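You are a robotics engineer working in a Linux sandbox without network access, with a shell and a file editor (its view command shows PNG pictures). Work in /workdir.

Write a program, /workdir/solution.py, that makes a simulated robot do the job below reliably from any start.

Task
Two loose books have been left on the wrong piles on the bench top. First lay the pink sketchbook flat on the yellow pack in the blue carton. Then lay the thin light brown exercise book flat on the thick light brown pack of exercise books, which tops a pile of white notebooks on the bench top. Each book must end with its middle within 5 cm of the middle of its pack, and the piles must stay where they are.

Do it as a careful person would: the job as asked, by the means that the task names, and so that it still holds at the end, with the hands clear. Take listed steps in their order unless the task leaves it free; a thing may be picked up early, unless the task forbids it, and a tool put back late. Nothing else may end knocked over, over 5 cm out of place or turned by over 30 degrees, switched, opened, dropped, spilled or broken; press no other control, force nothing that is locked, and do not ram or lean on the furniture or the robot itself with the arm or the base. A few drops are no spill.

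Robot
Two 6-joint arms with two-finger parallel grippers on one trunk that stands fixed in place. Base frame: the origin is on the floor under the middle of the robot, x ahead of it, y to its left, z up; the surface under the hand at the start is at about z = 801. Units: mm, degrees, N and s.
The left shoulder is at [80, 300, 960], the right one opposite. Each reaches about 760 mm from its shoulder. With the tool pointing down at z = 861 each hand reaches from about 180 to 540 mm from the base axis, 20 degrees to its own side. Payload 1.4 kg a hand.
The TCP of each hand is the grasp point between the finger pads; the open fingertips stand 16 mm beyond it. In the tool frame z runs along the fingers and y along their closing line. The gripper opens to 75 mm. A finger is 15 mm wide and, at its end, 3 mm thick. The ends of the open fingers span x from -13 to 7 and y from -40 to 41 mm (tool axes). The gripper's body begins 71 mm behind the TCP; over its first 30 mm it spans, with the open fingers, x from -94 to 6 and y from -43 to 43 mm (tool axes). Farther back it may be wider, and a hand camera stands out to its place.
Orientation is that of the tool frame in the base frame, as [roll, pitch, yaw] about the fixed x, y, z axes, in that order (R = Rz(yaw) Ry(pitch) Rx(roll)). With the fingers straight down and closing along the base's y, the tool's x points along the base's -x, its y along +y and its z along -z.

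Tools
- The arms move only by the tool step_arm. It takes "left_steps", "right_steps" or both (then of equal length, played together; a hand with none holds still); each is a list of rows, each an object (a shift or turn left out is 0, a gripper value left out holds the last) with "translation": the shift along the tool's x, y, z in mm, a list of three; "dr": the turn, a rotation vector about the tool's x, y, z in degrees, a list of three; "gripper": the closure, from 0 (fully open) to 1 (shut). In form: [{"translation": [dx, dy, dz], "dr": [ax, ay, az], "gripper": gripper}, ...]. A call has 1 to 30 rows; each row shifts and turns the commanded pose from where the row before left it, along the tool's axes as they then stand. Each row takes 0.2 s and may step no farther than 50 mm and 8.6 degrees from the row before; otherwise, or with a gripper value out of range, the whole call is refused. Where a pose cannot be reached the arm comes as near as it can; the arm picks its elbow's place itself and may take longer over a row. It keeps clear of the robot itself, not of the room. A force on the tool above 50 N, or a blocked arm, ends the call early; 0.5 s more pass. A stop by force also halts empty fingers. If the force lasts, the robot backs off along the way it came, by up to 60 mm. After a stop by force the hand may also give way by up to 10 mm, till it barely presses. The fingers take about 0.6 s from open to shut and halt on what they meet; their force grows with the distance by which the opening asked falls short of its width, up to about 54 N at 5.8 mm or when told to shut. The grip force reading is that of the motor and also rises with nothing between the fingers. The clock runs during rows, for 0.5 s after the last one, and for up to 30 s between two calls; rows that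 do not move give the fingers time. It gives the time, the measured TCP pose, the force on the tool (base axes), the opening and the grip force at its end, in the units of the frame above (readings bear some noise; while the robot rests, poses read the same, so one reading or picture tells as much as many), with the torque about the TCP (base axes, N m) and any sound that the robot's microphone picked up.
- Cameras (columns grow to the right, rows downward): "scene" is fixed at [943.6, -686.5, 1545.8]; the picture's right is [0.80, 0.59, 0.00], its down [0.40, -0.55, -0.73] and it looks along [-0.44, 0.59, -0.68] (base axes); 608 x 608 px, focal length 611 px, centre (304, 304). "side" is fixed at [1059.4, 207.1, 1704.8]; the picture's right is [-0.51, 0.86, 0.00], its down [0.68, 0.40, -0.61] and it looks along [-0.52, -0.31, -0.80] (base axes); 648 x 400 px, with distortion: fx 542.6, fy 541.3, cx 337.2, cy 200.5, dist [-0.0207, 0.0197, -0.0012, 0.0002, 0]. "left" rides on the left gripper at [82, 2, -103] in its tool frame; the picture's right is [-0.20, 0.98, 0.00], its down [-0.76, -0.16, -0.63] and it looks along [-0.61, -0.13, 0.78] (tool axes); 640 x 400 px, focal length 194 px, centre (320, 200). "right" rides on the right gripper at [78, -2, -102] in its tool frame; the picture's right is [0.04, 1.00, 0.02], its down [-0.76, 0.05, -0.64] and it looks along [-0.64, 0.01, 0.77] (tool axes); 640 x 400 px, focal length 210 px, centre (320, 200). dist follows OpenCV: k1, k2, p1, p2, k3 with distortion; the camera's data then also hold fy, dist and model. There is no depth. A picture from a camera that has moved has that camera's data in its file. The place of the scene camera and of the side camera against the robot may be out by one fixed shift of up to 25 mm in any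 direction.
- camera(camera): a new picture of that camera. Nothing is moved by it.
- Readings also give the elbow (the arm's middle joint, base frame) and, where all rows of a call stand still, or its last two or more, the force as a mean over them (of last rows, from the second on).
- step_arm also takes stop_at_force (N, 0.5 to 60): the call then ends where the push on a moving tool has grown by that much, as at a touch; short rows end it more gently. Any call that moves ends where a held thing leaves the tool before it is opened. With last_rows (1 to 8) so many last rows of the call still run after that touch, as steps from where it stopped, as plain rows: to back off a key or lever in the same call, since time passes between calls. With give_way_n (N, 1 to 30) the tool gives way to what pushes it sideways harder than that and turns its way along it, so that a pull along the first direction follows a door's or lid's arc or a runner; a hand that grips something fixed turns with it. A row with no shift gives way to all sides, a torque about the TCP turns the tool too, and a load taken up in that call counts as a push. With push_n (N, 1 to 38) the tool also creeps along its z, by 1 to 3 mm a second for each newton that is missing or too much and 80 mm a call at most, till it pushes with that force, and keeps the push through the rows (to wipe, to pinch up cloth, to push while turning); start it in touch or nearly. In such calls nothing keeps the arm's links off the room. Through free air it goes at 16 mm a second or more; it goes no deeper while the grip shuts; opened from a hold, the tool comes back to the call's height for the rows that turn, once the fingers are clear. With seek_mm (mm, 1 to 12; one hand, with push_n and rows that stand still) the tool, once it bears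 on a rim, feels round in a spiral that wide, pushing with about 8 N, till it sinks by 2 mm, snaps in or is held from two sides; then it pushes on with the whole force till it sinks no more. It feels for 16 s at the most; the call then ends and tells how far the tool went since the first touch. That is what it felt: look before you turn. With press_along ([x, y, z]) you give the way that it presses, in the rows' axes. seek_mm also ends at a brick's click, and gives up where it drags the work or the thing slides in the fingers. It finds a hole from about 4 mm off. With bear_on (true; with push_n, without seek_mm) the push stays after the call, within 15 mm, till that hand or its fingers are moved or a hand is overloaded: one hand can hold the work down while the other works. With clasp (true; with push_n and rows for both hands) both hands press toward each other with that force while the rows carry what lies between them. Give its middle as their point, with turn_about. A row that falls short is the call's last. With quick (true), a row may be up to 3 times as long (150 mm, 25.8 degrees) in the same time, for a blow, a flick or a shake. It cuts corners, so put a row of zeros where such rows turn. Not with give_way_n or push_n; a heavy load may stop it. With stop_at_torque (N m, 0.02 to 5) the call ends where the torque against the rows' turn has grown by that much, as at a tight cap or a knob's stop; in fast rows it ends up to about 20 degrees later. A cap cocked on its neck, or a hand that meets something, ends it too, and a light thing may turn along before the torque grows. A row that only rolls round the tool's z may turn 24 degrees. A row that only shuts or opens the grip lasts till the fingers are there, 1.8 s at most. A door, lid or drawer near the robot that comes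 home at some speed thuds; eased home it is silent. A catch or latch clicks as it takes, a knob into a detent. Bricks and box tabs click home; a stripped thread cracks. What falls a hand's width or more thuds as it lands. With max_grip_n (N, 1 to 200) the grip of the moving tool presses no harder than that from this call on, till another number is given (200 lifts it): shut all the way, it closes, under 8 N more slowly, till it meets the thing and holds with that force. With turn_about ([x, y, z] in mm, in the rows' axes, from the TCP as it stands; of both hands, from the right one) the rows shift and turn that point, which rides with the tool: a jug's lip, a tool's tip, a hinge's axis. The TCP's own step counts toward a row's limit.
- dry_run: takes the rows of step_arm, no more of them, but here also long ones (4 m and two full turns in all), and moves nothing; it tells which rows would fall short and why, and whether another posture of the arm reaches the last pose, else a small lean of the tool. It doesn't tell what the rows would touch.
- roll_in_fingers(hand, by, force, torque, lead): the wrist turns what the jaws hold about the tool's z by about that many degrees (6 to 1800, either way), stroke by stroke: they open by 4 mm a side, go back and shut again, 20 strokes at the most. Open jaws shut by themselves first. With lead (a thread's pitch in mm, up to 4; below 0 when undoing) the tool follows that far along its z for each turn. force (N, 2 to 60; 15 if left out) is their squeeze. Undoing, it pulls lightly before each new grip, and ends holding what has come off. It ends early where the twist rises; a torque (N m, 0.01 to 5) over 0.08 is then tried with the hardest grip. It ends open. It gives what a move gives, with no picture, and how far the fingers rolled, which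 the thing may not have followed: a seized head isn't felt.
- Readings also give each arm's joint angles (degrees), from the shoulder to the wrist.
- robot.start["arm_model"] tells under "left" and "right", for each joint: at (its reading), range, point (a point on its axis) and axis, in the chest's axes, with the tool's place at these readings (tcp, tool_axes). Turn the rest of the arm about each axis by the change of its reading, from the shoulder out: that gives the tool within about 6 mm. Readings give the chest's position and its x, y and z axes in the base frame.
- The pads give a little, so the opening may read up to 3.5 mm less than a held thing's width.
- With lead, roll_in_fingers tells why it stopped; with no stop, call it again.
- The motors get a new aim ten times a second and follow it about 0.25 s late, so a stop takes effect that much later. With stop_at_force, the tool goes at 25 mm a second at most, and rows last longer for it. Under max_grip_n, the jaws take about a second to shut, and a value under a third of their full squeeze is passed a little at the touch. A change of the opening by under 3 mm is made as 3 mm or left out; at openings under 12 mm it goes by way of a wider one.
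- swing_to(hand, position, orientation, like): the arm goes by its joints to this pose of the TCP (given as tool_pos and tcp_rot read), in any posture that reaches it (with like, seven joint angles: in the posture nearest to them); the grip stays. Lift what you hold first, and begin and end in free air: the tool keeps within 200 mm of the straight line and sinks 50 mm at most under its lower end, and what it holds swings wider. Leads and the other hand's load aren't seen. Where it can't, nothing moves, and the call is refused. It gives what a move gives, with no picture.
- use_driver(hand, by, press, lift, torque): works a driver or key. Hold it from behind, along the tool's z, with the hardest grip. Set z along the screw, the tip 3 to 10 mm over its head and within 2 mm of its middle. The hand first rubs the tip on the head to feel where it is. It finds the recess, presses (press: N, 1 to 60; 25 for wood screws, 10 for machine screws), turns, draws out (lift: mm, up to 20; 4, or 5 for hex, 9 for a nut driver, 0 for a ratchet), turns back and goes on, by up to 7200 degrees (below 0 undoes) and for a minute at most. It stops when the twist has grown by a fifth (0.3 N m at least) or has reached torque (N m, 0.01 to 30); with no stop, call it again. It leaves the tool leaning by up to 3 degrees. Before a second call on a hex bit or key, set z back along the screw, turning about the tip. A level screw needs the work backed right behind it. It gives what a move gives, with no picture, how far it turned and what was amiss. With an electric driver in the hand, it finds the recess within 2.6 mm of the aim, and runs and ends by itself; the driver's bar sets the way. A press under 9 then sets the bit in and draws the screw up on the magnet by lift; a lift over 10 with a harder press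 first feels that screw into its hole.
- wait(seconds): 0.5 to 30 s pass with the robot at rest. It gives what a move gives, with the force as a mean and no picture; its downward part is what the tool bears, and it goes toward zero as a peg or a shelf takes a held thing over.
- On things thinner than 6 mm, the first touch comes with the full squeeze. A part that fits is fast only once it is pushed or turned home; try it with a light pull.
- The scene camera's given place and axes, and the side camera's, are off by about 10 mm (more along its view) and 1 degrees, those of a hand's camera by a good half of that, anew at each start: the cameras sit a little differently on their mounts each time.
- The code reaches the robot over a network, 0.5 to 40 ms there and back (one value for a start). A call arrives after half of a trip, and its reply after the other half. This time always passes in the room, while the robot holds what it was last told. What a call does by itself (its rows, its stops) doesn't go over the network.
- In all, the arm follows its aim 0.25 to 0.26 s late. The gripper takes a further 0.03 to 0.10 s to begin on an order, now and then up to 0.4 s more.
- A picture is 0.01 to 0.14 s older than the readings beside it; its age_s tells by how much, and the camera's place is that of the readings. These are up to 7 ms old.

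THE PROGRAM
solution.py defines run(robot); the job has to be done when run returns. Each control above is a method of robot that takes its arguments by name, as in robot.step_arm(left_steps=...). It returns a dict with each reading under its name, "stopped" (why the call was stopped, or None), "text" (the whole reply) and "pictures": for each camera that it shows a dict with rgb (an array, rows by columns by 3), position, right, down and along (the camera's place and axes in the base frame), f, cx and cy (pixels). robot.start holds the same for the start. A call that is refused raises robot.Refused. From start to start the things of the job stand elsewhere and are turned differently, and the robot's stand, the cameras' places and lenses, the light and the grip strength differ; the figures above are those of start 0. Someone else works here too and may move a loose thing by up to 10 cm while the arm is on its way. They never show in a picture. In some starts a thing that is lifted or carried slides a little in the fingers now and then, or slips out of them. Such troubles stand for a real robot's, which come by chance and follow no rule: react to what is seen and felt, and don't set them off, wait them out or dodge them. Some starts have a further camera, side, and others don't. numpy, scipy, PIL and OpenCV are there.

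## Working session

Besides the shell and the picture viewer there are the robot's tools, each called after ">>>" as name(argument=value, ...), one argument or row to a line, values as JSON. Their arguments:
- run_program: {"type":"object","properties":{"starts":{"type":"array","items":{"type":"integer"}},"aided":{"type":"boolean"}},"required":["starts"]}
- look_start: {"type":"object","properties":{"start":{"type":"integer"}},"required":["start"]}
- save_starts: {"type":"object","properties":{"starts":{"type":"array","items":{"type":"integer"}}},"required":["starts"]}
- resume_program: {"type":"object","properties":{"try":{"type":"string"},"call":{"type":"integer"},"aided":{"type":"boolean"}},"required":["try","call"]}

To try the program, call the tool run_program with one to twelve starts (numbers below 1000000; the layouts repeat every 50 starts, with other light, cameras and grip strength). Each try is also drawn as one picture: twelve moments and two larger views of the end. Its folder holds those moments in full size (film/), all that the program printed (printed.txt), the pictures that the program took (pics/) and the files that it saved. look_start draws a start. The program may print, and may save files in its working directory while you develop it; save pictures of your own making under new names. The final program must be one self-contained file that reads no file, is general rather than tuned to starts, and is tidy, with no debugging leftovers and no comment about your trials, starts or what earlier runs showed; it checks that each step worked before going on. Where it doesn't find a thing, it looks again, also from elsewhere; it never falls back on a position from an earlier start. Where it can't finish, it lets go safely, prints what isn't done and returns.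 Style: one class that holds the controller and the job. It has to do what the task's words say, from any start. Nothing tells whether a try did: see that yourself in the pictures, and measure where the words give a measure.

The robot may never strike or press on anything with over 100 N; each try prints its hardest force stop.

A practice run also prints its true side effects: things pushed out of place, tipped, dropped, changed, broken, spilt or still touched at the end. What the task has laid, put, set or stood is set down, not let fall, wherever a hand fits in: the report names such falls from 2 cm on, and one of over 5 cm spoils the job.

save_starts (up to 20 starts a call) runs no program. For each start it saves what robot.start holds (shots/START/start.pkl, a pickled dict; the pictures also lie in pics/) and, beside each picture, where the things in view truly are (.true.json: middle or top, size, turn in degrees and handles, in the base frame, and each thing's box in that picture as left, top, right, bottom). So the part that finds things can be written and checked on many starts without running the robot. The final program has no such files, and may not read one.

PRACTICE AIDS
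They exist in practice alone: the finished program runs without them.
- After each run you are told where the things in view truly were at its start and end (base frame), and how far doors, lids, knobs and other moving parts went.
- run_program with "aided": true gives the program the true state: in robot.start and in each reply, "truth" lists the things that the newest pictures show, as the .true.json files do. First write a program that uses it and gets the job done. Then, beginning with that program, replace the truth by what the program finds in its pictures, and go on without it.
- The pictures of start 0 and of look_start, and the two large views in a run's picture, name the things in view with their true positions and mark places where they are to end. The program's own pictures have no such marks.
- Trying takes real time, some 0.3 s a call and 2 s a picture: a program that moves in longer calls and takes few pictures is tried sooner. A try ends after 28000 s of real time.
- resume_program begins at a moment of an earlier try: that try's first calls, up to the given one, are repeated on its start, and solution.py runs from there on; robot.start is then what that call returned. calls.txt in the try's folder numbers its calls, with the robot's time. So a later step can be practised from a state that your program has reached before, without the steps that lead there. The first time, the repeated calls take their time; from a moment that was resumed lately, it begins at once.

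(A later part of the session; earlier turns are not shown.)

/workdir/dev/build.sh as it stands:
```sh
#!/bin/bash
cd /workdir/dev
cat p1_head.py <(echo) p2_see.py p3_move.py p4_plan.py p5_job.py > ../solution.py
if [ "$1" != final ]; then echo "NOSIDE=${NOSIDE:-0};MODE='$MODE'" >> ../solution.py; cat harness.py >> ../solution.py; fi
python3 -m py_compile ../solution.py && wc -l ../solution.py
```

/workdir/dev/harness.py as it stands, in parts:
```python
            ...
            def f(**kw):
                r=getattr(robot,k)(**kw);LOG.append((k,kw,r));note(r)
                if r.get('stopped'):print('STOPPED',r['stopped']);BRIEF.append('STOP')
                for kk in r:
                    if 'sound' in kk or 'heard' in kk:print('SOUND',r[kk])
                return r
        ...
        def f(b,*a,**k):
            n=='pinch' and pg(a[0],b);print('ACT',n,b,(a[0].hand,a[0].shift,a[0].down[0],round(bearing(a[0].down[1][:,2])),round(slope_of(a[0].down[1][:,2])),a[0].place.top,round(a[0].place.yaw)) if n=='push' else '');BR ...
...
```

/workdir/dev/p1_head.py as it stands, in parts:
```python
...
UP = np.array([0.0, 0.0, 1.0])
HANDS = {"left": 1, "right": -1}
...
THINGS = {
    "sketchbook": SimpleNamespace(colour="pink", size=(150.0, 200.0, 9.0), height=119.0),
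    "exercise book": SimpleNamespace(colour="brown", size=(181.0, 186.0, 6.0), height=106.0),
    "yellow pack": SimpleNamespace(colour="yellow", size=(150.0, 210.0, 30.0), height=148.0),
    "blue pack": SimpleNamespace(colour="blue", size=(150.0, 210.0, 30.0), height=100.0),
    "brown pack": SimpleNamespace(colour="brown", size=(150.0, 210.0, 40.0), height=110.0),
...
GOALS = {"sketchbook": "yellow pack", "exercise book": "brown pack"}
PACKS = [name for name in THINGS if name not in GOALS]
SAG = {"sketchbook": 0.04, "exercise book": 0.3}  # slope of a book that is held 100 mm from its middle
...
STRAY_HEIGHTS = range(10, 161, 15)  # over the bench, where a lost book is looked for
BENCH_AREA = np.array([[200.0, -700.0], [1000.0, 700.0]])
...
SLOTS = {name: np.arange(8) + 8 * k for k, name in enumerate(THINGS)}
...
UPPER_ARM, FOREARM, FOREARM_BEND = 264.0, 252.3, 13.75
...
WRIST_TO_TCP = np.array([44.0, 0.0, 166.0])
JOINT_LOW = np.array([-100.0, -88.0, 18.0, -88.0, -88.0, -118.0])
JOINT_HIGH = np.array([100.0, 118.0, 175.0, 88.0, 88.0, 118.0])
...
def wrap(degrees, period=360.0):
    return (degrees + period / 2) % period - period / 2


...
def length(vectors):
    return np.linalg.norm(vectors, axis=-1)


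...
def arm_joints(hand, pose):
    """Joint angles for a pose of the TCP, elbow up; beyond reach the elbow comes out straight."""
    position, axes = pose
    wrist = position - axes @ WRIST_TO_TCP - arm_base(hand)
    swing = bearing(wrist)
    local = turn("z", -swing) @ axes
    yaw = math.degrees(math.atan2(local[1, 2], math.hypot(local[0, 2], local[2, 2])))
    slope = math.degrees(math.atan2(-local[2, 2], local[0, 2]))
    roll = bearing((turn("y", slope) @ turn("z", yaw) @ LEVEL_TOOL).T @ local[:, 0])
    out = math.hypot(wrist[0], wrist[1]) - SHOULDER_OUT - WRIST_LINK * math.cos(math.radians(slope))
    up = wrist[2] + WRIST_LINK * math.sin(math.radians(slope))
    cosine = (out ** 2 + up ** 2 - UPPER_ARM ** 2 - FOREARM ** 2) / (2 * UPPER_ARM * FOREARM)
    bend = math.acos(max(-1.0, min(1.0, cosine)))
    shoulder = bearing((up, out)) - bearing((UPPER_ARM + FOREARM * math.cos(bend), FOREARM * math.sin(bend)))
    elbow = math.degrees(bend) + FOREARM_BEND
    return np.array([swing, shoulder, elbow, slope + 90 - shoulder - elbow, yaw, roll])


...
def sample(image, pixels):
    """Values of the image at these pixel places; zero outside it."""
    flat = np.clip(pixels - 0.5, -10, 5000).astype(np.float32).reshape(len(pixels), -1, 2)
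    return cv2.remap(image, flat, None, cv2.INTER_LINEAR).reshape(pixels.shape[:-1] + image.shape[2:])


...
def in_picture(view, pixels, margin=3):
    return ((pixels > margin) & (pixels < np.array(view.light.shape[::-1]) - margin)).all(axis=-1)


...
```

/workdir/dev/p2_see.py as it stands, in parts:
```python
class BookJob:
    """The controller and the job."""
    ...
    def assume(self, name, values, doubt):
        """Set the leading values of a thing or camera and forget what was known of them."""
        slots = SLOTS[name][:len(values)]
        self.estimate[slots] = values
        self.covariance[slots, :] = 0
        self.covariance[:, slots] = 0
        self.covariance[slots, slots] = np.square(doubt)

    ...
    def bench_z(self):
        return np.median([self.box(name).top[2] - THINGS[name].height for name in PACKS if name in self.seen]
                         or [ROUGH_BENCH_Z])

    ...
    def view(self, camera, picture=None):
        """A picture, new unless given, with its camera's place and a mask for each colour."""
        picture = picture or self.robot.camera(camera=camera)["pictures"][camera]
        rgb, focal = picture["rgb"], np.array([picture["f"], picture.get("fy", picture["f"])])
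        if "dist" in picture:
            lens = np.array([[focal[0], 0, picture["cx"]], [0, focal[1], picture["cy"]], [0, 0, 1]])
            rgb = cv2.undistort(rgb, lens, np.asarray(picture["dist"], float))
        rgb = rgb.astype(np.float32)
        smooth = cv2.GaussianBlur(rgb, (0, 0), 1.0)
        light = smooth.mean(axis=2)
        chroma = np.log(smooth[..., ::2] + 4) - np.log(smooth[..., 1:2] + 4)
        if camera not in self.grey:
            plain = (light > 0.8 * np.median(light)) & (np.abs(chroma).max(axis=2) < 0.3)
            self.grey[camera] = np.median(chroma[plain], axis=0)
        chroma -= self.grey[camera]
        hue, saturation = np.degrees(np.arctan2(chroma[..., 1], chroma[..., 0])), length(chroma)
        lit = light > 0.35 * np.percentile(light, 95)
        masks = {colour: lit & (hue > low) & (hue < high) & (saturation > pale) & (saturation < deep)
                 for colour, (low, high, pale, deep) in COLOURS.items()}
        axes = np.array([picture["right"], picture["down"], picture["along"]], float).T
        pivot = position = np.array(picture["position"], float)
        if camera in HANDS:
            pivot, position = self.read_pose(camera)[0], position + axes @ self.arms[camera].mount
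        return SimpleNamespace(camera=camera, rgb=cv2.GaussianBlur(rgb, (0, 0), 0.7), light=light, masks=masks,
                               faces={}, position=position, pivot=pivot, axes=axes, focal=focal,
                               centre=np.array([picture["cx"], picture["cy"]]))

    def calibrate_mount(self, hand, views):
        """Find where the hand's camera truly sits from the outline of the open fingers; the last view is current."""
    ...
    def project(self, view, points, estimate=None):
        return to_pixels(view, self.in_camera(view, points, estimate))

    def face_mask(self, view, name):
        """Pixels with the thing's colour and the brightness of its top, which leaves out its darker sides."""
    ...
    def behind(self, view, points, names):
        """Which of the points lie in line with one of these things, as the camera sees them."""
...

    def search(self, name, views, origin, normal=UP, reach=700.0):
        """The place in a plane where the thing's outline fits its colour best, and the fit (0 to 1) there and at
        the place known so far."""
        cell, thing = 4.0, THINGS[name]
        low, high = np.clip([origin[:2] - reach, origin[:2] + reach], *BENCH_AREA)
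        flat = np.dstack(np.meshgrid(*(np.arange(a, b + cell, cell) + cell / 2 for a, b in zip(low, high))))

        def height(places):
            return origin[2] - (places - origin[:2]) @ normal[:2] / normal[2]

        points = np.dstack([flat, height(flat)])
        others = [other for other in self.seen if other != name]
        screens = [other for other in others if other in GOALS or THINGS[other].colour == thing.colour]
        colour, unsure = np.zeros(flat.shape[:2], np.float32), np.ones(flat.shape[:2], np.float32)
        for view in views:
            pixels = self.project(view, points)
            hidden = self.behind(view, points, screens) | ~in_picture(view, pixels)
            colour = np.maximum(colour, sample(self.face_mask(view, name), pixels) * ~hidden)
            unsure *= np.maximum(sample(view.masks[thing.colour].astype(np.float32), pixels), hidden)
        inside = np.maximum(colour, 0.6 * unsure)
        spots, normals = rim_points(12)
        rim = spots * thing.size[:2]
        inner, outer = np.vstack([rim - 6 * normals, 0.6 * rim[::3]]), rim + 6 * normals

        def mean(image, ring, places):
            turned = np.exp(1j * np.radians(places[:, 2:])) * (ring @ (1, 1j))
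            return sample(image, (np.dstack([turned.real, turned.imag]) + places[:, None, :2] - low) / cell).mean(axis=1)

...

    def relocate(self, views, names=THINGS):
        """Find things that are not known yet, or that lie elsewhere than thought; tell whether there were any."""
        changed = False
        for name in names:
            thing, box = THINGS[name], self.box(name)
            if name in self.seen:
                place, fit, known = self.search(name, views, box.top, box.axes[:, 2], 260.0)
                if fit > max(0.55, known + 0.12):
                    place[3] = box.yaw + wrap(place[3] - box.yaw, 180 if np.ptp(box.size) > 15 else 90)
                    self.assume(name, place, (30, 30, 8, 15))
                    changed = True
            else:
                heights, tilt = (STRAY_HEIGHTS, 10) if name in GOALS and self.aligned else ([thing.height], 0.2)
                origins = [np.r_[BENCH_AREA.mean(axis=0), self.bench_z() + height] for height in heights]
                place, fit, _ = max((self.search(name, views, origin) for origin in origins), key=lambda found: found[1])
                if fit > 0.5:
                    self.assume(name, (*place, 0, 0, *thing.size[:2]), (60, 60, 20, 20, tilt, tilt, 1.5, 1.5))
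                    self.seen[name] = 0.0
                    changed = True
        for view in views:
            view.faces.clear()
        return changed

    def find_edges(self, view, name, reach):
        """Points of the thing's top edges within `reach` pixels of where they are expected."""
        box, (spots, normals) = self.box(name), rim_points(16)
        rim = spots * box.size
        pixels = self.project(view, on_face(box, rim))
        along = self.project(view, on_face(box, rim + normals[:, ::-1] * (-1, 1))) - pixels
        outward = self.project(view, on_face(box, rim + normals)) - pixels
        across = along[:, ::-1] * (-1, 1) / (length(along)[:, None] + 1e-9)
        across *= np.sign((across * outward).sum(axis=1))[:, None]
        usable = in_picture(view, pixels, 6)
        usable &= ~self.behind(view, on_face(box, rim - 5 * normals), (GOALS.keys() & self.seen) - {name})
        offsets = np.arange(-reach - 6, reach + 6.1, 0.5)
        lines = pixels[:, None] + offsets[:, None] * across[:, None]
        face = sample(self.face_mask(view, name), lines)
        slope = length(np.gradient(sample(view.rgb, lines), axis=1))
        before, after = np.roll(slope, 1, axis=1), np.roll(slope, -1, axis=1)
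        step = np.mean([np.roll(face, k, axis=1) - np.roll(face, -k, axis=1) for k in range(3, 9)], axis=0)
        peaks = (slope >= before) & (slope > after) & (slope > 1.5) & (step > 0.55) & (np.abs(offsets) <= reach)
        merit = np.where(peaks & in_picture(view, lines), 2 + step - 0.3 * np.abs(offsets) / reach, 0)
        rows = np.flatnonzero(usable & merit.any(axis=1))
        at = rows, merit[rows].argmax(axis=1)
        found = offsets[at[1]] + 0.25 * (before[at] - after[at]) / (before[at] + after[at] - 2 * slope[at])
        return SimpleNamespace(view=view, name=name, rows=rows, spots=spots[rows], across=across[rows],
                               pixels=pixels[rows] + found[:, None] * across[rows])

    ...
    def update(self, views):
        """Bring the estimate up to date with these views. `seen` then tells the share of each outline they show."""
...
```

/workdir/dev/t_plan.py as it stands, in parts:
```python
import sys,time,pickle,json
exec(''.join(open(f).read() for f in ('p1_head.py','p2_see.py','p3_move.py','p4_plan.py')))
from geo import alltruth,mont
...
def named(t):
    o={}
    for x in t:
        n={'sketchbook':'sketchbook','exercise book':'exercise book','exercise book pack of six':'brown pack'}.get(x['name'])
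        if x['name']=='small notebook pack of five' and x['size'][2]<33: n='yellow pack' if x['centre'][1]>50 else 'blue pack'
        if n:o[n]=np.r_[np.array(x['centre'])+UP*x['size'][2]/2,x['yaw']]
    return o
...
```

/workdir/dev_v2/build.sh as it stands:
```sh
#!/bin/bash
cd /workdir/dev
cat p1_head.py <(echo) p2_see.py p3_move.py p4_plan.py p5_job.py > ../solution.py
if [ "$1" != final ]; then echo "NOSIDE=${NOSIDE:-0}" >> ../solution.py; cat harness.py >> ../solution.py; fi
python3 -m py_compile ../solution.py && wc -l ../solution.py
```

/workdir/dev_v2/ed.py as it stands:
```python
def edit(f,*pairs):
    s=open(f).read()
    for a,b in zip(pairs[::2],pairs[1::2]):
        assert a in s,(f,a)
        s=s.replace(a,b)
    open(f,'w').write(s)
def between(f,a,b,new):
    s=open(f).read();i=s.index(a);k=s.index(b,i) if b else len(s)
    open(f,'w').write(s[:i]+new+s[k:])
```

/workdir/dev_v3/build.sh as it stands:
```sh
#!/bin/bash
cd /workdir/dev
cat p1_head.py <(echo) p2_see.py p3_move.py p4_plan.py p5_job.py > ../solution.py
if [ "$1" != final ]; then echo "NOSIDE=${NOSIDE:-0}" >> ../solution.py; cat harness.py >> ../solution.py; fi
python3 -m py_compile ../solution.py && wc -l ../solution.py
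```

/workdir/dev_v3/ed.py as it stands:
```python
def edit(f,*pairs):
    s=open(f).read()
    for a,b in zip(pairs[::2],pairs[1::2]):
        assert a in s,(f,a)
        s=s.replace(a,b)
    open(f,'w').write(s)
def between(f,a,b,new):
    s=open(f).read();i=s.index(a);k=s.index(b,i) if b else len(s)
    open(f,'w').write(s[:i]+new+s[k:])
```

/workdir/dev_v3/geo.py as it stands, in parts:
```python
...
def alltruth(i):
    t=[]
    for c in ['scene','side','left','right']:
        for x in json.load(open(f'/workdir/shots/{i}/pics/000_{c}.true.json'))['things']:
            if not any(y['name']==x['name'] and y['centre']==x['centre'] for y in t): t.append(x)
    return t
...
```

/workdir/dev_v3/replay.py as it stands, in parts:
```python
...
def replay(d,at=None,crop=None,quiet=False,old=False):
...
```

View /workdir/dev/m.png

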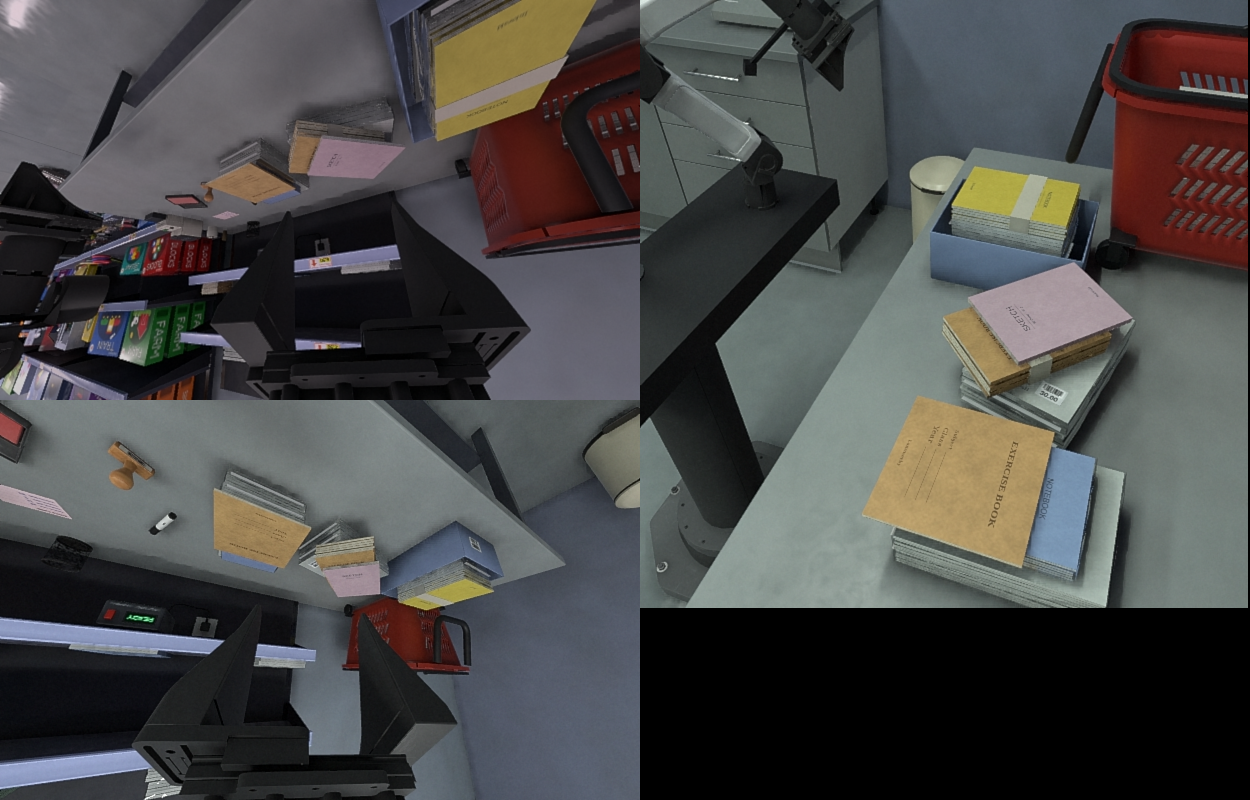

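```bash
cd /workdir/dev && python3 - <<'EOF'
from ed import *
edit('p1_head.py','-88.0, 18.0, -88.0','-88.0, 24.0, -88.0',
'bend = math.acos(max(-1.0, min(1.0, cosine)))','bend = max(math.acos(max(-1.0, min(1.0, cosine))), math.radians(JOINT_LOW[2] - FOREARM_BEND))',
'beyond reach the elbow comes out straight.','beyond reach the elbow stays at its limit.',
'PACKS = [name','COVERED_BY = {"brown pack": "sketchbook", "blue pack": "exercise book"}\nPACKS = [name')
between('p2_see.py','    def relocate','    def find_edges','''    def discover(self, name, views):
        """Search for a thing whose place is not known, and tell whether it was found."""
        thing = THINGS[name]
        middle, reach, heights, tilt = BENCH_AREA.mean(axis=0), 700.0, [thing.height], 0.2
        if name in GOALS and self.aligned:
            heights, tilt = STRAY_HEIGHTS, 10.0
        elif COVERED_BY.get(name) in self.seen and not self.pinched:
            middle, reach = self.box(COVERED_BY[name]).top[:2], 220.0
        origins = [np.r_[middle, self.bench_z() + height] for height in heights]
        place, fit, _ = max((self.search(name, views, origin, UP, reach) for origin in origins), key=lambda each: each[1])
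        if fit > 0.5:
            self.assume(name, (*place, 0, 0, *thing.size[:2]), (60, 60, 20, 20, tilt, tilt, 1.5, 1.5))
            self.seen[name] = 0.0
        return fit > 0.5

    def follow(self, name, views):
        """Search round a thing's known place, and tell whether it lies elsewhere."""
        box = self.box(name)
        place, fit, known = self.search(name, views, box.top, box.axes[:, 2], 260.0)
        moved = fit > max(0.55, known + 0.12)
        if moved:
            place[3] = box.yaw + wrap(place[3] - box.yaw, 180 if np.ptp(box.size) > 15 else 90)
            self.assume(name, place, (30, 30, 8, 15))
        return moved

    def relocate(self, views, names=THINGS):
        """Find things that are not known yet, or that lie elsewhere than thought; tell whether there were any."""
        changes = [self.follow(name, views) if name in self.seen else self.discover(name, views) for name in names]
        for view in views:
            view.faces.clear()
        return any(changes)

''')
edit('p2_see.py','origin, normal=UP, reach=700.0):','origin, normal, reach):')
EOF
cat > t_first.py <<'EOF'
from t_plan import *
import glob,multiprocessing as mp
def one(f):
    L=pickle.load(open(f,'rb'));n=int(f.split('start')[1].split('/')[0]);T=named(alltruth(n%50));out=[]
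    for side in (0,1):
        st=dict(L[0][2],pictures={k:v for k,v in L[0][2]['pictures'].items() if side or k!='side'})
        j=BookJob(SimpleNamespace(start=st));V={}
        for k,kw,r in L[1:]:
            if k in('state','pre'):break
            if k=='step_arm':j.readings=r
            if k=='camera' and kw['camera'] in st['pictures']:
                c=kw['camera'];V[c]=j.view(c,r['pictures'][c])
                if c in HANDS:j.calibrate_mount(c,[j.view(c,st['pictures'][c]),V[c]])
        j.update([V[c] for c in (*j.fixed_cameras,*HANDS)])
        E=np.array([np.r_[j.box(t).top-T[t][:3],wrap(j.box(t).yaw-T[t][3],90 if t[0]=='e' else 180)] if t in j.seen else [999]*4 for t in THINGS]);m=np.median(E,0)
        out.append((length(m[:2]),np.abs(E-m)[:,:3].max(),np.abs(E[:,3]).max(),min(j.seen.get(b,0) for b in GOALS),list(THINGS)[np.abs(E-m).max(1).argmax()]))
    return f.split('/')[-2],out
F=sorted(f for p in sys.argv[1:] for f in glob.glob(f'/workdir/runs/{p}_*/log.pkl'))
with mp.Pool(2) as p:R=p.map(one,F)
np.set_printoptions(precision=1)
for n,o in R:
    for s,x in enumerate(o):
        if x[0]>13 or x[1]>7 or x[2]>2.5 or x[3]<.8:print(n,s,np.array(x[:4]),x[4])
print(len(R),np.percentile([[x[:4] for x in o] for n,o in R],[50,90],axis=0).reshape(2,-1))
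EOF
time python3 t_first.py '01[2369]' '01[78]'
```

```text
016_start71 0 [ 2.4 27.6  0.9  1. ] brown pack
016_start71 1 [ 4.4 27.1  1.   1. ] brown pack
017_start77 0 [4.2 7.  1.5 1. ] yellow pack
46 [[3.4 3.4 0.9 1.  3.8 2.6 0.8 1. ]
 [5.8 5.4 1.5 1.  6.1 4.4 1.4 1. ]]
real	0m44.667s
user	1m20.856s
sys	0m2.441s
```

```bash
cd /workdir/dev && cat replay.py; grep UPDATE ../runs/016_start71/out.txt | sed 's/  */ /g; s/ex\[.*br/ br/' | head -5; python3 replay.py 016_start71 12 1 | tail -2
```

```text
"""replay.py RUN [update index to draw] : re-run all updates of a try with the present code"""
import sys,time,pickle
sys.argv,args=sys.argv[:1],sys.argv[1:]
from t_see import *
def draw(j,v,crop=None):
    k=3 if crop else 1.5
    im=cv2.resize(v.rgb[...,::-1].astype(np.uint8),None,fx=k,fy=k)
    for n in list(j.seen):
        b=j.box(n);P=j.project(v,on_face(b,rim_points(40)[0]*b.size))
        for p in P[in_picture(v,P)]: cv2.circle(im,(int(p[0]*k),int(p[1]*k)),1 if crop else 0,(0,255,0) if n in GOALS else (255,0,0),-1)
        for p in j.find_edges(v,n,3).pixels: cv2.circle(im,(int(p[0]*k),int(p[1]*k)),2,(0,0,255) if n in GOALS else (255,0,255),-1)
    if crop:
        c=(j.project(v,j.box(crop).top[None])[0]*k).astype(int);x=np.clip(c[0]-330,0,im.shape[1]-660);y=np.clip(c[1]-280,0,im.shape[0]-560);im=im[y:y+560,x:x+660]
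    return im
def replay(d,at=None,crop=None,quiet=False,old=False):
    L=pickle.load(open(f'/workdir/runs/{d}/log.pkl','rb'));j=BookJob(SimpleNamespace(start=L[0][2]));V={};T={};out=[]
    states=[r for k,_,r in L if k=='state'];last=None
    for h in HANDS:j.arms[h].mount=states[-1]['mount'][h]
    for i,(k,kw,r) in enumerate(L):
        if 'truth' in r and r['truth']:T.update(named(r['truth']))
        if 'clock' in r:j.readings=r
        if k=='camera':V[kw['camera']]=j.view(kw['camera'],r['pictures'][kw['camera']])
        if k=='state':last=r
        if k=='pre':
            j.held=r['held']
            for n in GOALS:
                s=SLOTS[n]
                if last and np.abs(r['estimate'][s]-last['estimate'][s]).max()>0:
                    v=r['estimate'][s[:4]].copy();v[3]+=90*round((j.estimate[s[3]]-last['estimate'][s[3]])/90);j.assume(n,v,np.sqrt(r['covariance'][s[:4],s[:4]]))
            W=[V[c] for c in kw if c!='side' or not os.environ.get('NOSIDE')];t0=time.time();j.update(W)
            E={n:np.r_[j.box(n).top-T[n][:3],wrap(j.box(n).yaw-T[n][3],90)] if n in T else np.r_[j.box(n).top,j.box(n).yaw] for n in list(j.seen)};out.append((i,E,dict(j.seen)))
            if not quiet:print(i,' '.join(f"{n[:2]}{E[n].round().astype(int)}{j.seen[n]:.1f}" for n in E),f'{time.time()-t0:.1f}s')
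            if i==at:
                if old:j.estimate=L[i+1][2]['estimate']
                print([j.box(n).size for n in list(j.seen)]);mont([draw(j,v,crop) for v in W],'m.png',3 if crop else 2,0.8);return j,W
    return out
import os
if __name__=='__main__':
    replay(args[0],int(args[1]) if args[1:] else None,args[2] if args[2:] else None)
UPDATE 12 ['scene', 'side', 'left', 'right'] sk[ 0 -3 -1 -1]1.0  br[-29 -10 -1 -1]0.4 [ 0.4 -3. -3. -0.8 1.3 -1.4]
UPDATE 19 ['scene', 'side', 'right'] sk[ 0 -2 2 -1]1.0  br[ 0 -3 1 -1]0.4 [-1.1 -2. -4.3 -0.4 2. -1.3]
UPDATE 35 ['scene', 'side', 'right'] sk[ 0 -2 1 -1]1.0  br[-1 -3 1 -1]0.5 [ 0.9 -1.5 -0.2 -0.8 1.4 -1.4]
UPDATE 42 ['scene', 'side', 'left'] sk[ 1 -2 0 -1]1.0  br[ 0 -3 0 -1]0.5 [-2.4 0.2 3.2 -1.6 -0.4 0.8]
UPDATE 51 ['scene', 'side'] sk[ 2 -2 1 0]1.0  br[ 0 -3 0 -1]0.5 [ 7.6 19.7 12.3 0.3 0.7 -0.2]
104 sk[ 3  0  0 -1]1.0 ex[-10  11   3  -1]0.7 ye[ 0 -1 -1 -1]0.4 bl[-1 -4  0  0]1.0 br[-1 -3 -1 -1]0.5 0.3s
115 sk[ 3  0  0 -1]1.0 ex[ 0 -2  0  0]0.9 ye[-1 -1 -2 -1]0.4 bl[-2 -4  0  0]1.0 br[-1 -3 -1 -1]0.4 0.4s
```

View /workdir/dev/m.png

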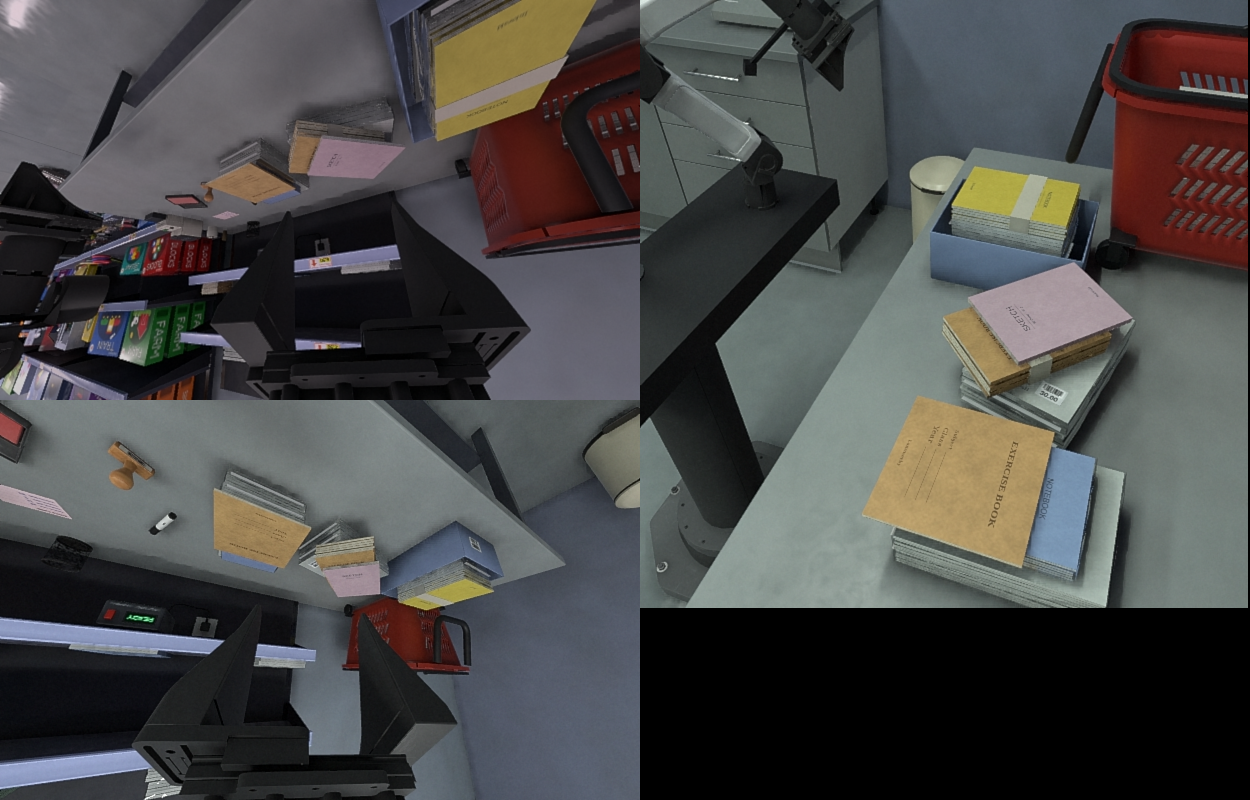

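```bash
cd /workdir/dev && python3 replay.py 016_start71 11 'brown pack' | tail -2 && python3 -c "
import cv2;im=cv2.imread('m.png');print(im.shape)"
```

```text
11 sk[ 0 -3 -1 -1]1.0 ex[-2 -4 -2 -1]1.0 ye[-1 -4 -2  0]0.9 bl[-2 -5 -2  0]0.3 br[-29 -10  -1  -1]0.4 1.0s
[array([150.8, 200.7]), array([182.7, 188.1]), array([146.8, 208.2]), array([149.4, 210. ]), array([147.8, 210. ])]
(896, 1584, 3)
```

View /workdir/dev/m.png

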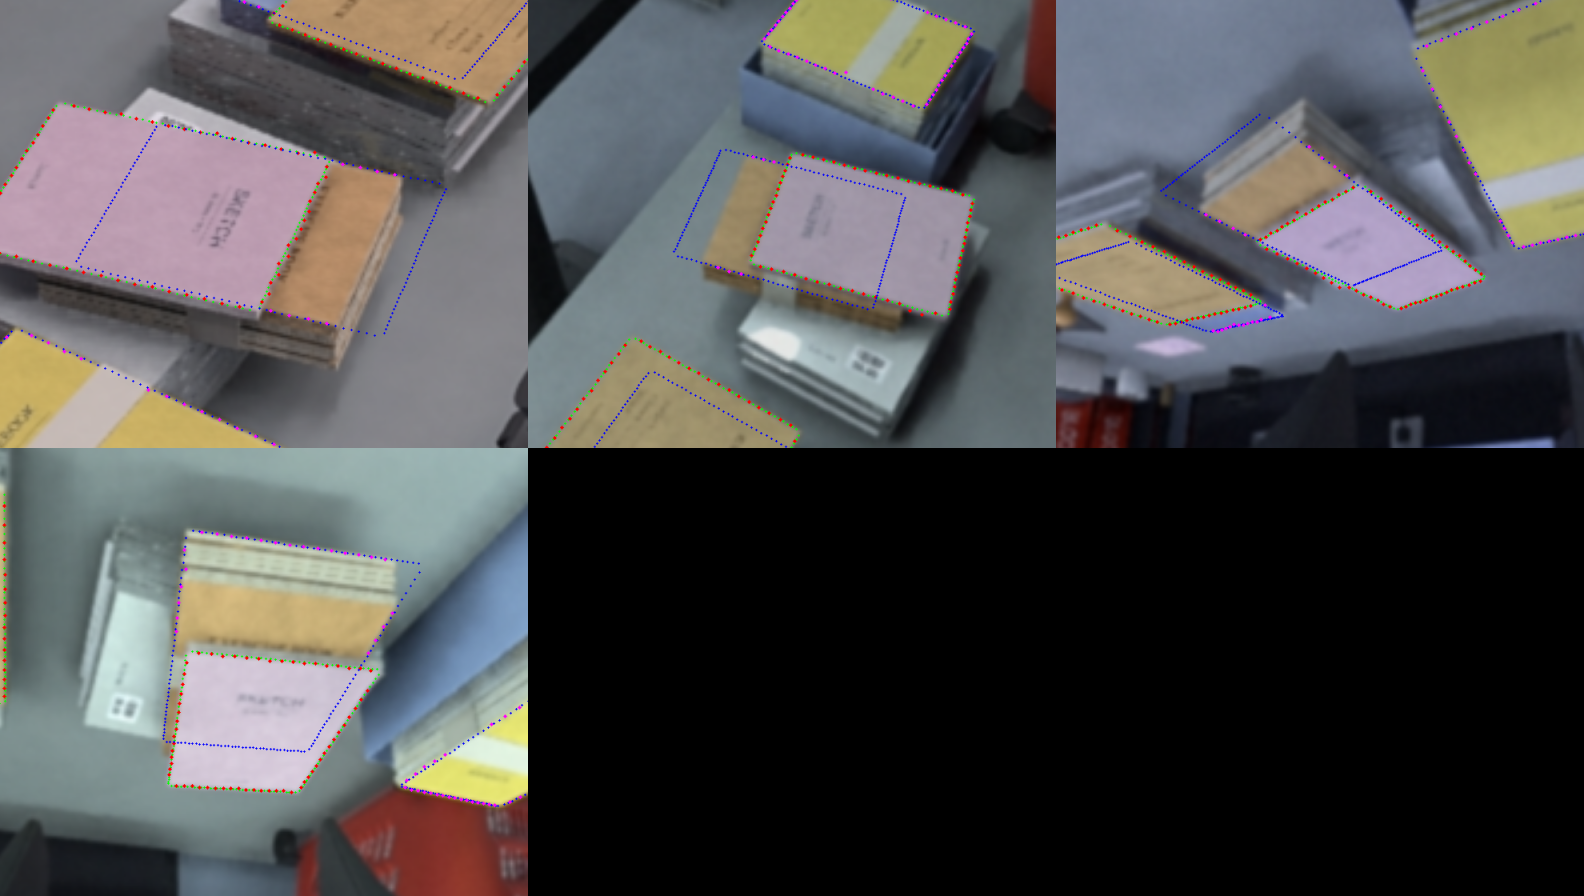

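```bash
cd /workdir/dev && cat > t_all.py <<'EOF'
from replay import *
import glob,multiprocessing as mp,sys
def one(d):
    o=[]
    for i,E,seen in replay(d,quiet=True):
        A=np.array(list(E.values()));m=np.median(A,0)
        for n in E:o.append((d,i,n[:2],length((E[n]-m)[:2]),abs(E[n][3]),seen[n]))
    return o
D=sorted(f.split('/')[-2] for p in args for f in glob.glob(f'/workdir/runs/{p}_*/log.pkl'))
with mp.Pool(2) as p:R=sum(p.map(one,D,chunksize=1),[])
print(*[f'{r[0][1:3]}_{r[0][9:]}#{r[1]}{r[2]}:{r[3]:.0f}/{r[4]:.0f}/{r[5]:.1f}' for r in R if r[3]>10 or r[4]>4])
np.set_printoptions(precision=1);print(len(R),np.percentile([r[3] for r in R],[50,90,99]))
EOF
time python3 t_all.py '01[679]'; NOSIDE=1 python3 t_all.py '01[67]'
python3 - <<'EOF'
from ed import *
between('p2_see.py','        colour, unsure = np.zeros','        inside = np.maximum','''        faces, weights, unsure = [], [], np.ones(flat.shape[:2], np.float32)
        for view in views:
            pixels = self.project(view, points)
            hidden = self.behind(view, points, screens) | ~in_picture(view, pixels)
            faces.append(sample(self.face_mask(view, name), pixels) * ~hidden)
            weights.append(0.01 + sample(view.lit, pixels) * ~hidden)
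            unsure *= np.maximum(sample(view.masks[thing.colour].astype(np.float32), pixels), hidden)
        colour = 0.3 * np.max(faces, axis=0) + 0.7 * np.average(faces, axis=0, weights=weights)
''')
edit('p2_see.py','faces={}, position','lit=lit.astype(np.float32), faces={}, position')
EOF
python3 t_all.py '01[679]'; NOSIDE=1 python3 t_all.py '01[67]'; python3 t_first.py '01[2369]' '01[78]'
```

```text
16_51#26sk:4/8/0.6 16_51#64ex:9/5/0.7 16_52#85ex:11/3/0.6 16_52#96ex:13/5/0.6 16_58#37sk:13/2/0.8 16_58#65ex:3/5/0.7 16_59#229sk:93/29/0.0 16_59#239sk:80/22/0.1 16_59#249sk:80/22/0.1 16_59#259sk:79/22/0.1 16_69#90ex:5/8/0.6 16_69#95ex:3/5/0.7 16_69#101ex:3/8/0.7 16_71#11br:28/1/0.4 16_71#104ex:16/1/0.7 16_73#106ex:2/4/0.6 16_86#74ex:1/6/0.8 17_50#29sk:5/6/0.5 17_50#34sk:2/8/0.5 17_50#39sk:14/1/0.6 17_50#76ex:0/6/0.6 17_53#77ex:3/4/0.8 17_53#88ex:6/6/0.7 17_54#67ex:11/3/0.7 17_54#72ex:6/4/0.7 17_57#40sk:10/2/0.7 17_59#90ex:6/12/0.6 17_59#97ex:7/8/0.7 17_59#103ex:1/5/0.6 17_64#93ex:17/0/0.6 17_64#93bl:34/0/0.6 17_64#98ex:19/0/0.6 17_66#111ex:10/3/0.7 17_67#54sk:0/6/0.7 17_67#59sk:4/5/0.5 17_67#91ex:8/11/0.7 17_67#96ex:8/8/0.8 17_67#102ex:6/5/0.7 17_77#91ex:13/2/0.5 17_77#96ex:5/9/0.3 17_77#102ex:13/8/0.5 17_88#94ex:3/9/0.6 17_88#100ex:3/8/0.5 17_88#106ex:3/5/0.7 19_108#51sk:7/9/0.3 19_108#55sk:11/7/0.3 19_108#59sk:9/6/0.4 19_108#63sk:13/9/0.5 19_108#89ex:4/7/0.5 19_108#93ex:8/4/0.5 19_108#97ex:14/5/0.5 19_109#40bl:11/2/0.2 19_109#67sk:21/3/0.3 19_109#71sk:29/2/0.4 19_109#75sk:22/2/0.4 19_109#79sk:12/2/0.7 19_109#102ex:19/22/0.4 19_109#106ex:10/16/0.5 19_109#111ex:14/0/0.3 19_111#46sk:15/3/0.5 19_111#55sk:10/1/0.6 19_111#83ex:11/2/0.6 19_111#91ex:0/7/0.6 19_117#77ex:10/5/0.5 19_118#46sk:7/6/0.5 19_118#50sk:2/12/0.5 19_118#54sk:19/13/0.4 19_118#79ex:12/5/0.5 19_118#88ex:4/9/0.5
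1610 [ 1.7  4.9 14.1]
16_51#64ex:12/7/0.5 16_51#70ex:5/6/0.6 16_51#75ex:1/4/0.5 16_52#59sk:12/0/0.6 16_52#96ex:2/6/0.5 16_58#37sk:17/4/0.5 16_59#87sk:11/4/0.6 16_59#229sk:87/22/0.1 16_59#239sk:90/20/0.1 16_59#249sk:94/17/0.1 16_59#259sk:94/18/0.1 16_69#54sk:16/1/0.5 16_69#59sk:20/3/0.7 16_69#64sk:27/4/0.6 16_69#90ex:5/7/0.5 16_69#95ex:2/5/0.4 16_69#101ex:9/10/0.5 16_71#11br:28/1/0.4 16_71#50sk:6/12/0.2 16_71#89ex:9/5/0.1 16_71#94ex:16/10/0.2 16_71#94bl:33/2/0.2 16_71#99ex:11/1/0.2 16_71#99bl:31/2/0.3 16_71#104ex:47/6/0.4 16_73#94ex:7/12/0.4 16_73#100ex:11/1/0.5 16_73#106ex:9/5/0.6 16_86#63ex:7/4/0.6 16_86#74ex:1/6/0.5 17_50#29sk:7/7/0.5 17_50#34sk:5/10/0.5 17_50#39sk:15/12/0.5 17_50#76ex:2/5/0.3 17_53#36sk:12/4/0.4 17_53#77ex:6/6/0.5 17_53#88ex:5/6/0.5 17_54#30sk:13/9/0.6 17_54#36sk:10/7/0.6 17_54#41sk:3/4/0.6 17_54#67ex:6/14/0.4 17_54#72ex:8/14/0.5 17_57#35sk:18/0/0.6 17_57#40sk:1/13/0.5 17_57#72ex:4/5/0.3 17_57#83ex:59/21/0.2 17_59#59sk:25/3/0.7 17_59#90ex:23/16/0.4 17_59#97ex:10/3/0.4 17_64#52sk:11/12/0.5 17_64#57sk:14/2/0.5 17_64#62sk:17/1/0.6 17_64#98ex:46/4/0.4 17_66#51sk:22/6/0.4 17_66#57sk:14/4/0.7 17_66#62sk:15/4/0.7 17_66#67sk:14/1/0.7 17_66#93ex:17/1/0.5 17_66#99ex:12/1/0.6 17_66#105ex:13/1/0.6 17_67#54sk:2/4/0.7 17_67#64sk:12/1/0.6 17_67#91ex:6/9/0.6 17_67#96ex:6/7/0.6 17_77#96ex:38/1/0.5 17_77#102ex:12/5/0.3
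1255 [ 1.8  5.3 24. ]
16_51#64ex:9/5/0.7 16_52#85ex:15/3/0.7 16_52#96ex:14/5/0.6 16_58#37sk:13/2/0.8 16_59#229sk:88/22/0.1 16_59#239sk:88/20/0.1 16_59#249sk:89/19/0.1 16_59#259sk:93/20/0.1 16_69#90ex:7/7/0.7 16_69#95ex:6/5/0.8 16_69#101ex:3/8/0.7 16_71#104ex:16/1/0.7 16_73#106ex:2/5/0.6 16_86#74ex:1/6/0.8 17_50#29sk:5/6/0.5 17_50#34sk:4/10/0.5 17_50#39sk:14/1/0.6 17_50#76ex:0/6/0.6 17_53#77ex:4/4/0.8 17_53#88ex:6/6/0.7 17_54#67ex:11/3/0.7 17_54#72ex:6/4/0.7 17_57#40sk:10/2/0.7 17_59#90ex:6/12/0.6 17_59#97ex:8/8/0.7 17_64#93ex:11/0/0.5 17_64#98ex:19/0/0.6 17_66#111ex:10/3/0.7 17_67#54sk:1/5/0.7 17_67#59sk:7/4/0.7 17_67#91ex:7/11/0.7 17_67#96ex:8/8/0.7 17_67#102ex:7/5/0.7 17_77#91ex:13/12/0.6 17_77#96ex:17/15/0.4 17_77#102ex:11/8/0.4 17_88#94ex:3/9/0.7 17_88#100ex:3/6/0.5 17_88#106ex:3/5/0.7 19_108#51sk:7/9/0.3 19_108#55sk:11/7/0.3 19_108#59sk:9/6/0.4 19_108#63sk:13/9/0.5 19_108#89ex:4/7/0.5 19_108#93ex:8/4/0.5 19_108#97ex:14/5/0.5 19_109#67sk:19/3/0.3 19_109#71sk:27/2/0.4 19_109#75sk:19/2/0.4 19_109#79sk:14/2/0.7 19_109#102ex:17/22/0.4 19_109#106ex:8/16/0.5 19_109#111ex:13/0/0.3 19_111#46sk:15/3/0.5 19_111#55sk:10/1/0.6 19_111#83ex:11/2/0.6 19_111#91ex:0/7/0.6 19_117#77ex:10/5/0.5 19_118#46sk:7/6/0.5 19_118#50sk:2/12/0.5 19_118#54sk:19/13/0.4 19_118#79ex:12/5/0.5 19_118#88ex:4/9/0.5
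1610 [ 1.7  4.9 13.7]
16_51#64ex:12/7/0.5 16_51#70ex:5/6/0.6 16_51#75ex:1/4/0.5 16_52#59sk:12/0/0.6 16_52#96ex:2/6/0.5 16_58#37sk:17/4/0.5 16_59#87sk:11/4/0.6 16_59#229sk:87/22/0.1 16_59#239sk:90/20/0.1 16_59#249sk:94/17/0.1 16_59#259sk:94/18/0.1 16_69#54sk:16/1/0.5 16_69#59sk:20/3/0.7 16_69#64sk:27/4/0.6 16_69#90ex:5/7/0.5 16_69#95ex:2/5/0.4 16_69#101ex:9/10/0.5 16_71#50sk:5/12/0.2 16_71#89ex:9/5/0.1 16_71#94ex:16/11/0.2 16_71#94bl:34/2/0.2 16_71#99ex:11/1/0.2 16_71#99bl:33/2/0.3 16_71#104ex:49/6/0.4 16_73#94ex:7/12/0.4 16_73#100ex:11/1/0.5 16_73#106ex:9/5/0.6 16_86#63ex:7/4/0.6 16_86#74ex:1/6/0.5 17_50#29sk:7/7/0.5 17_50#34sk:5/10/0.5 17_50#39sk:15/12/0.5 17_50#76ex:2/5/0.3 17_53#36sk:12/4/0.4 17_53#77ex:6/6/0.5 17_53#88ex:5/6/0.5 17_54#30sk:13/9/0.6 17_54#36sk:10/7/0.6 17_54#41sk:3/4/0.6 17_54#67ex:6/14/0.4 17_54#72ex:8/14/0.5 17_57#35sk:18/0/0.6 17_57#40sk:1/13/0.5 17_57#72ex:4/5/0.3 17_57#83ex:59/21/0.2 17_59#59sk:25/3/0.7 17_59#90ex:23/16/0.4 17_59#97ex:10/3/0.4 17_64#52sk:11/12/0.5 17_64#57sk:14/2/0.5 17_64#62sk:17/1/0.6 17_64#98ex:46/4/0.4 17_66#51sk:22/6/0.4 17_66#57sk:14/4/0.7 17_66#62sk:15/4/0.7 17_66#67sk:14/1/0.7 17_66#93ex:17/1/0.5 17_66#99ex:12/1/0.6 17_66#105ex:13/1/0.6 17_67#54sk:2/4/0.7 17_67#64sk:12/1/0.6 17_67#91ex:6/9/0.6 17_67#96ex:6/7/0.6 17_77#96ex:38/1/0.5 17_77#102ex:12/5/0.3
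1255 [ 1.8  5.3 22.2]
017_start77 0 [4.2 7.  1.5 1. ] yellow pack
46 [[3.5 3.4 0.9 1.  3.9 2.4 0.7 1. ]
 [5.8 5.  1.5 1.  6.1 4.3 1.4 1. ]]
real	1m4.760s
user	2m7.428s
sys	0m0.821s
```

```bash
cd /workdir/dev && python3 - <<'EOF'
from ed import *
edit('replay.py',"v=r['estimate'][s[:4]].copy();v[3]+=90*round((j.estimate[s[3]]-last['estimate'][s[3]])/90);j.assume(n,v,np.sqrt(r['covariance'][s[:4],s[:4]]))",
"v=r['estimate'][s[:6]].copy();v[3]+=90*round((j.estimate[s[3]]-last['estimate'][s[3]])/90);q=SLOTS['brown pack'][:3];v[:3]+=j.estimate[q]-last['estimate'][q];j.assume(n,v,np.sqrt(r['covariance'][s[:6],s[:6]]))")
edit('t_all.py',"if r[3]>10 or r[4]>4])","if (r[3]>10 or r[4]>4) and r[1]<200][:25])")
EOF
python3 t_all.py '01[679]'; NOSIDE=1 python3 t_all.py '01[67]'; MODE=drop ./build.sh
```

```text
19_109#102ex:10/1/0.9 19_109#106ex:10/0/0.9
1610 [1.6 4.2 6.4]
16_71#89ex:31/2/0.8 16_71#94ex:21/1/0.9 16_71#94bl:34/1/0.3 16_71#99bl:38/0/0.3
1255 [1.7 4.6 8.2]
1195 ../solution.py
```

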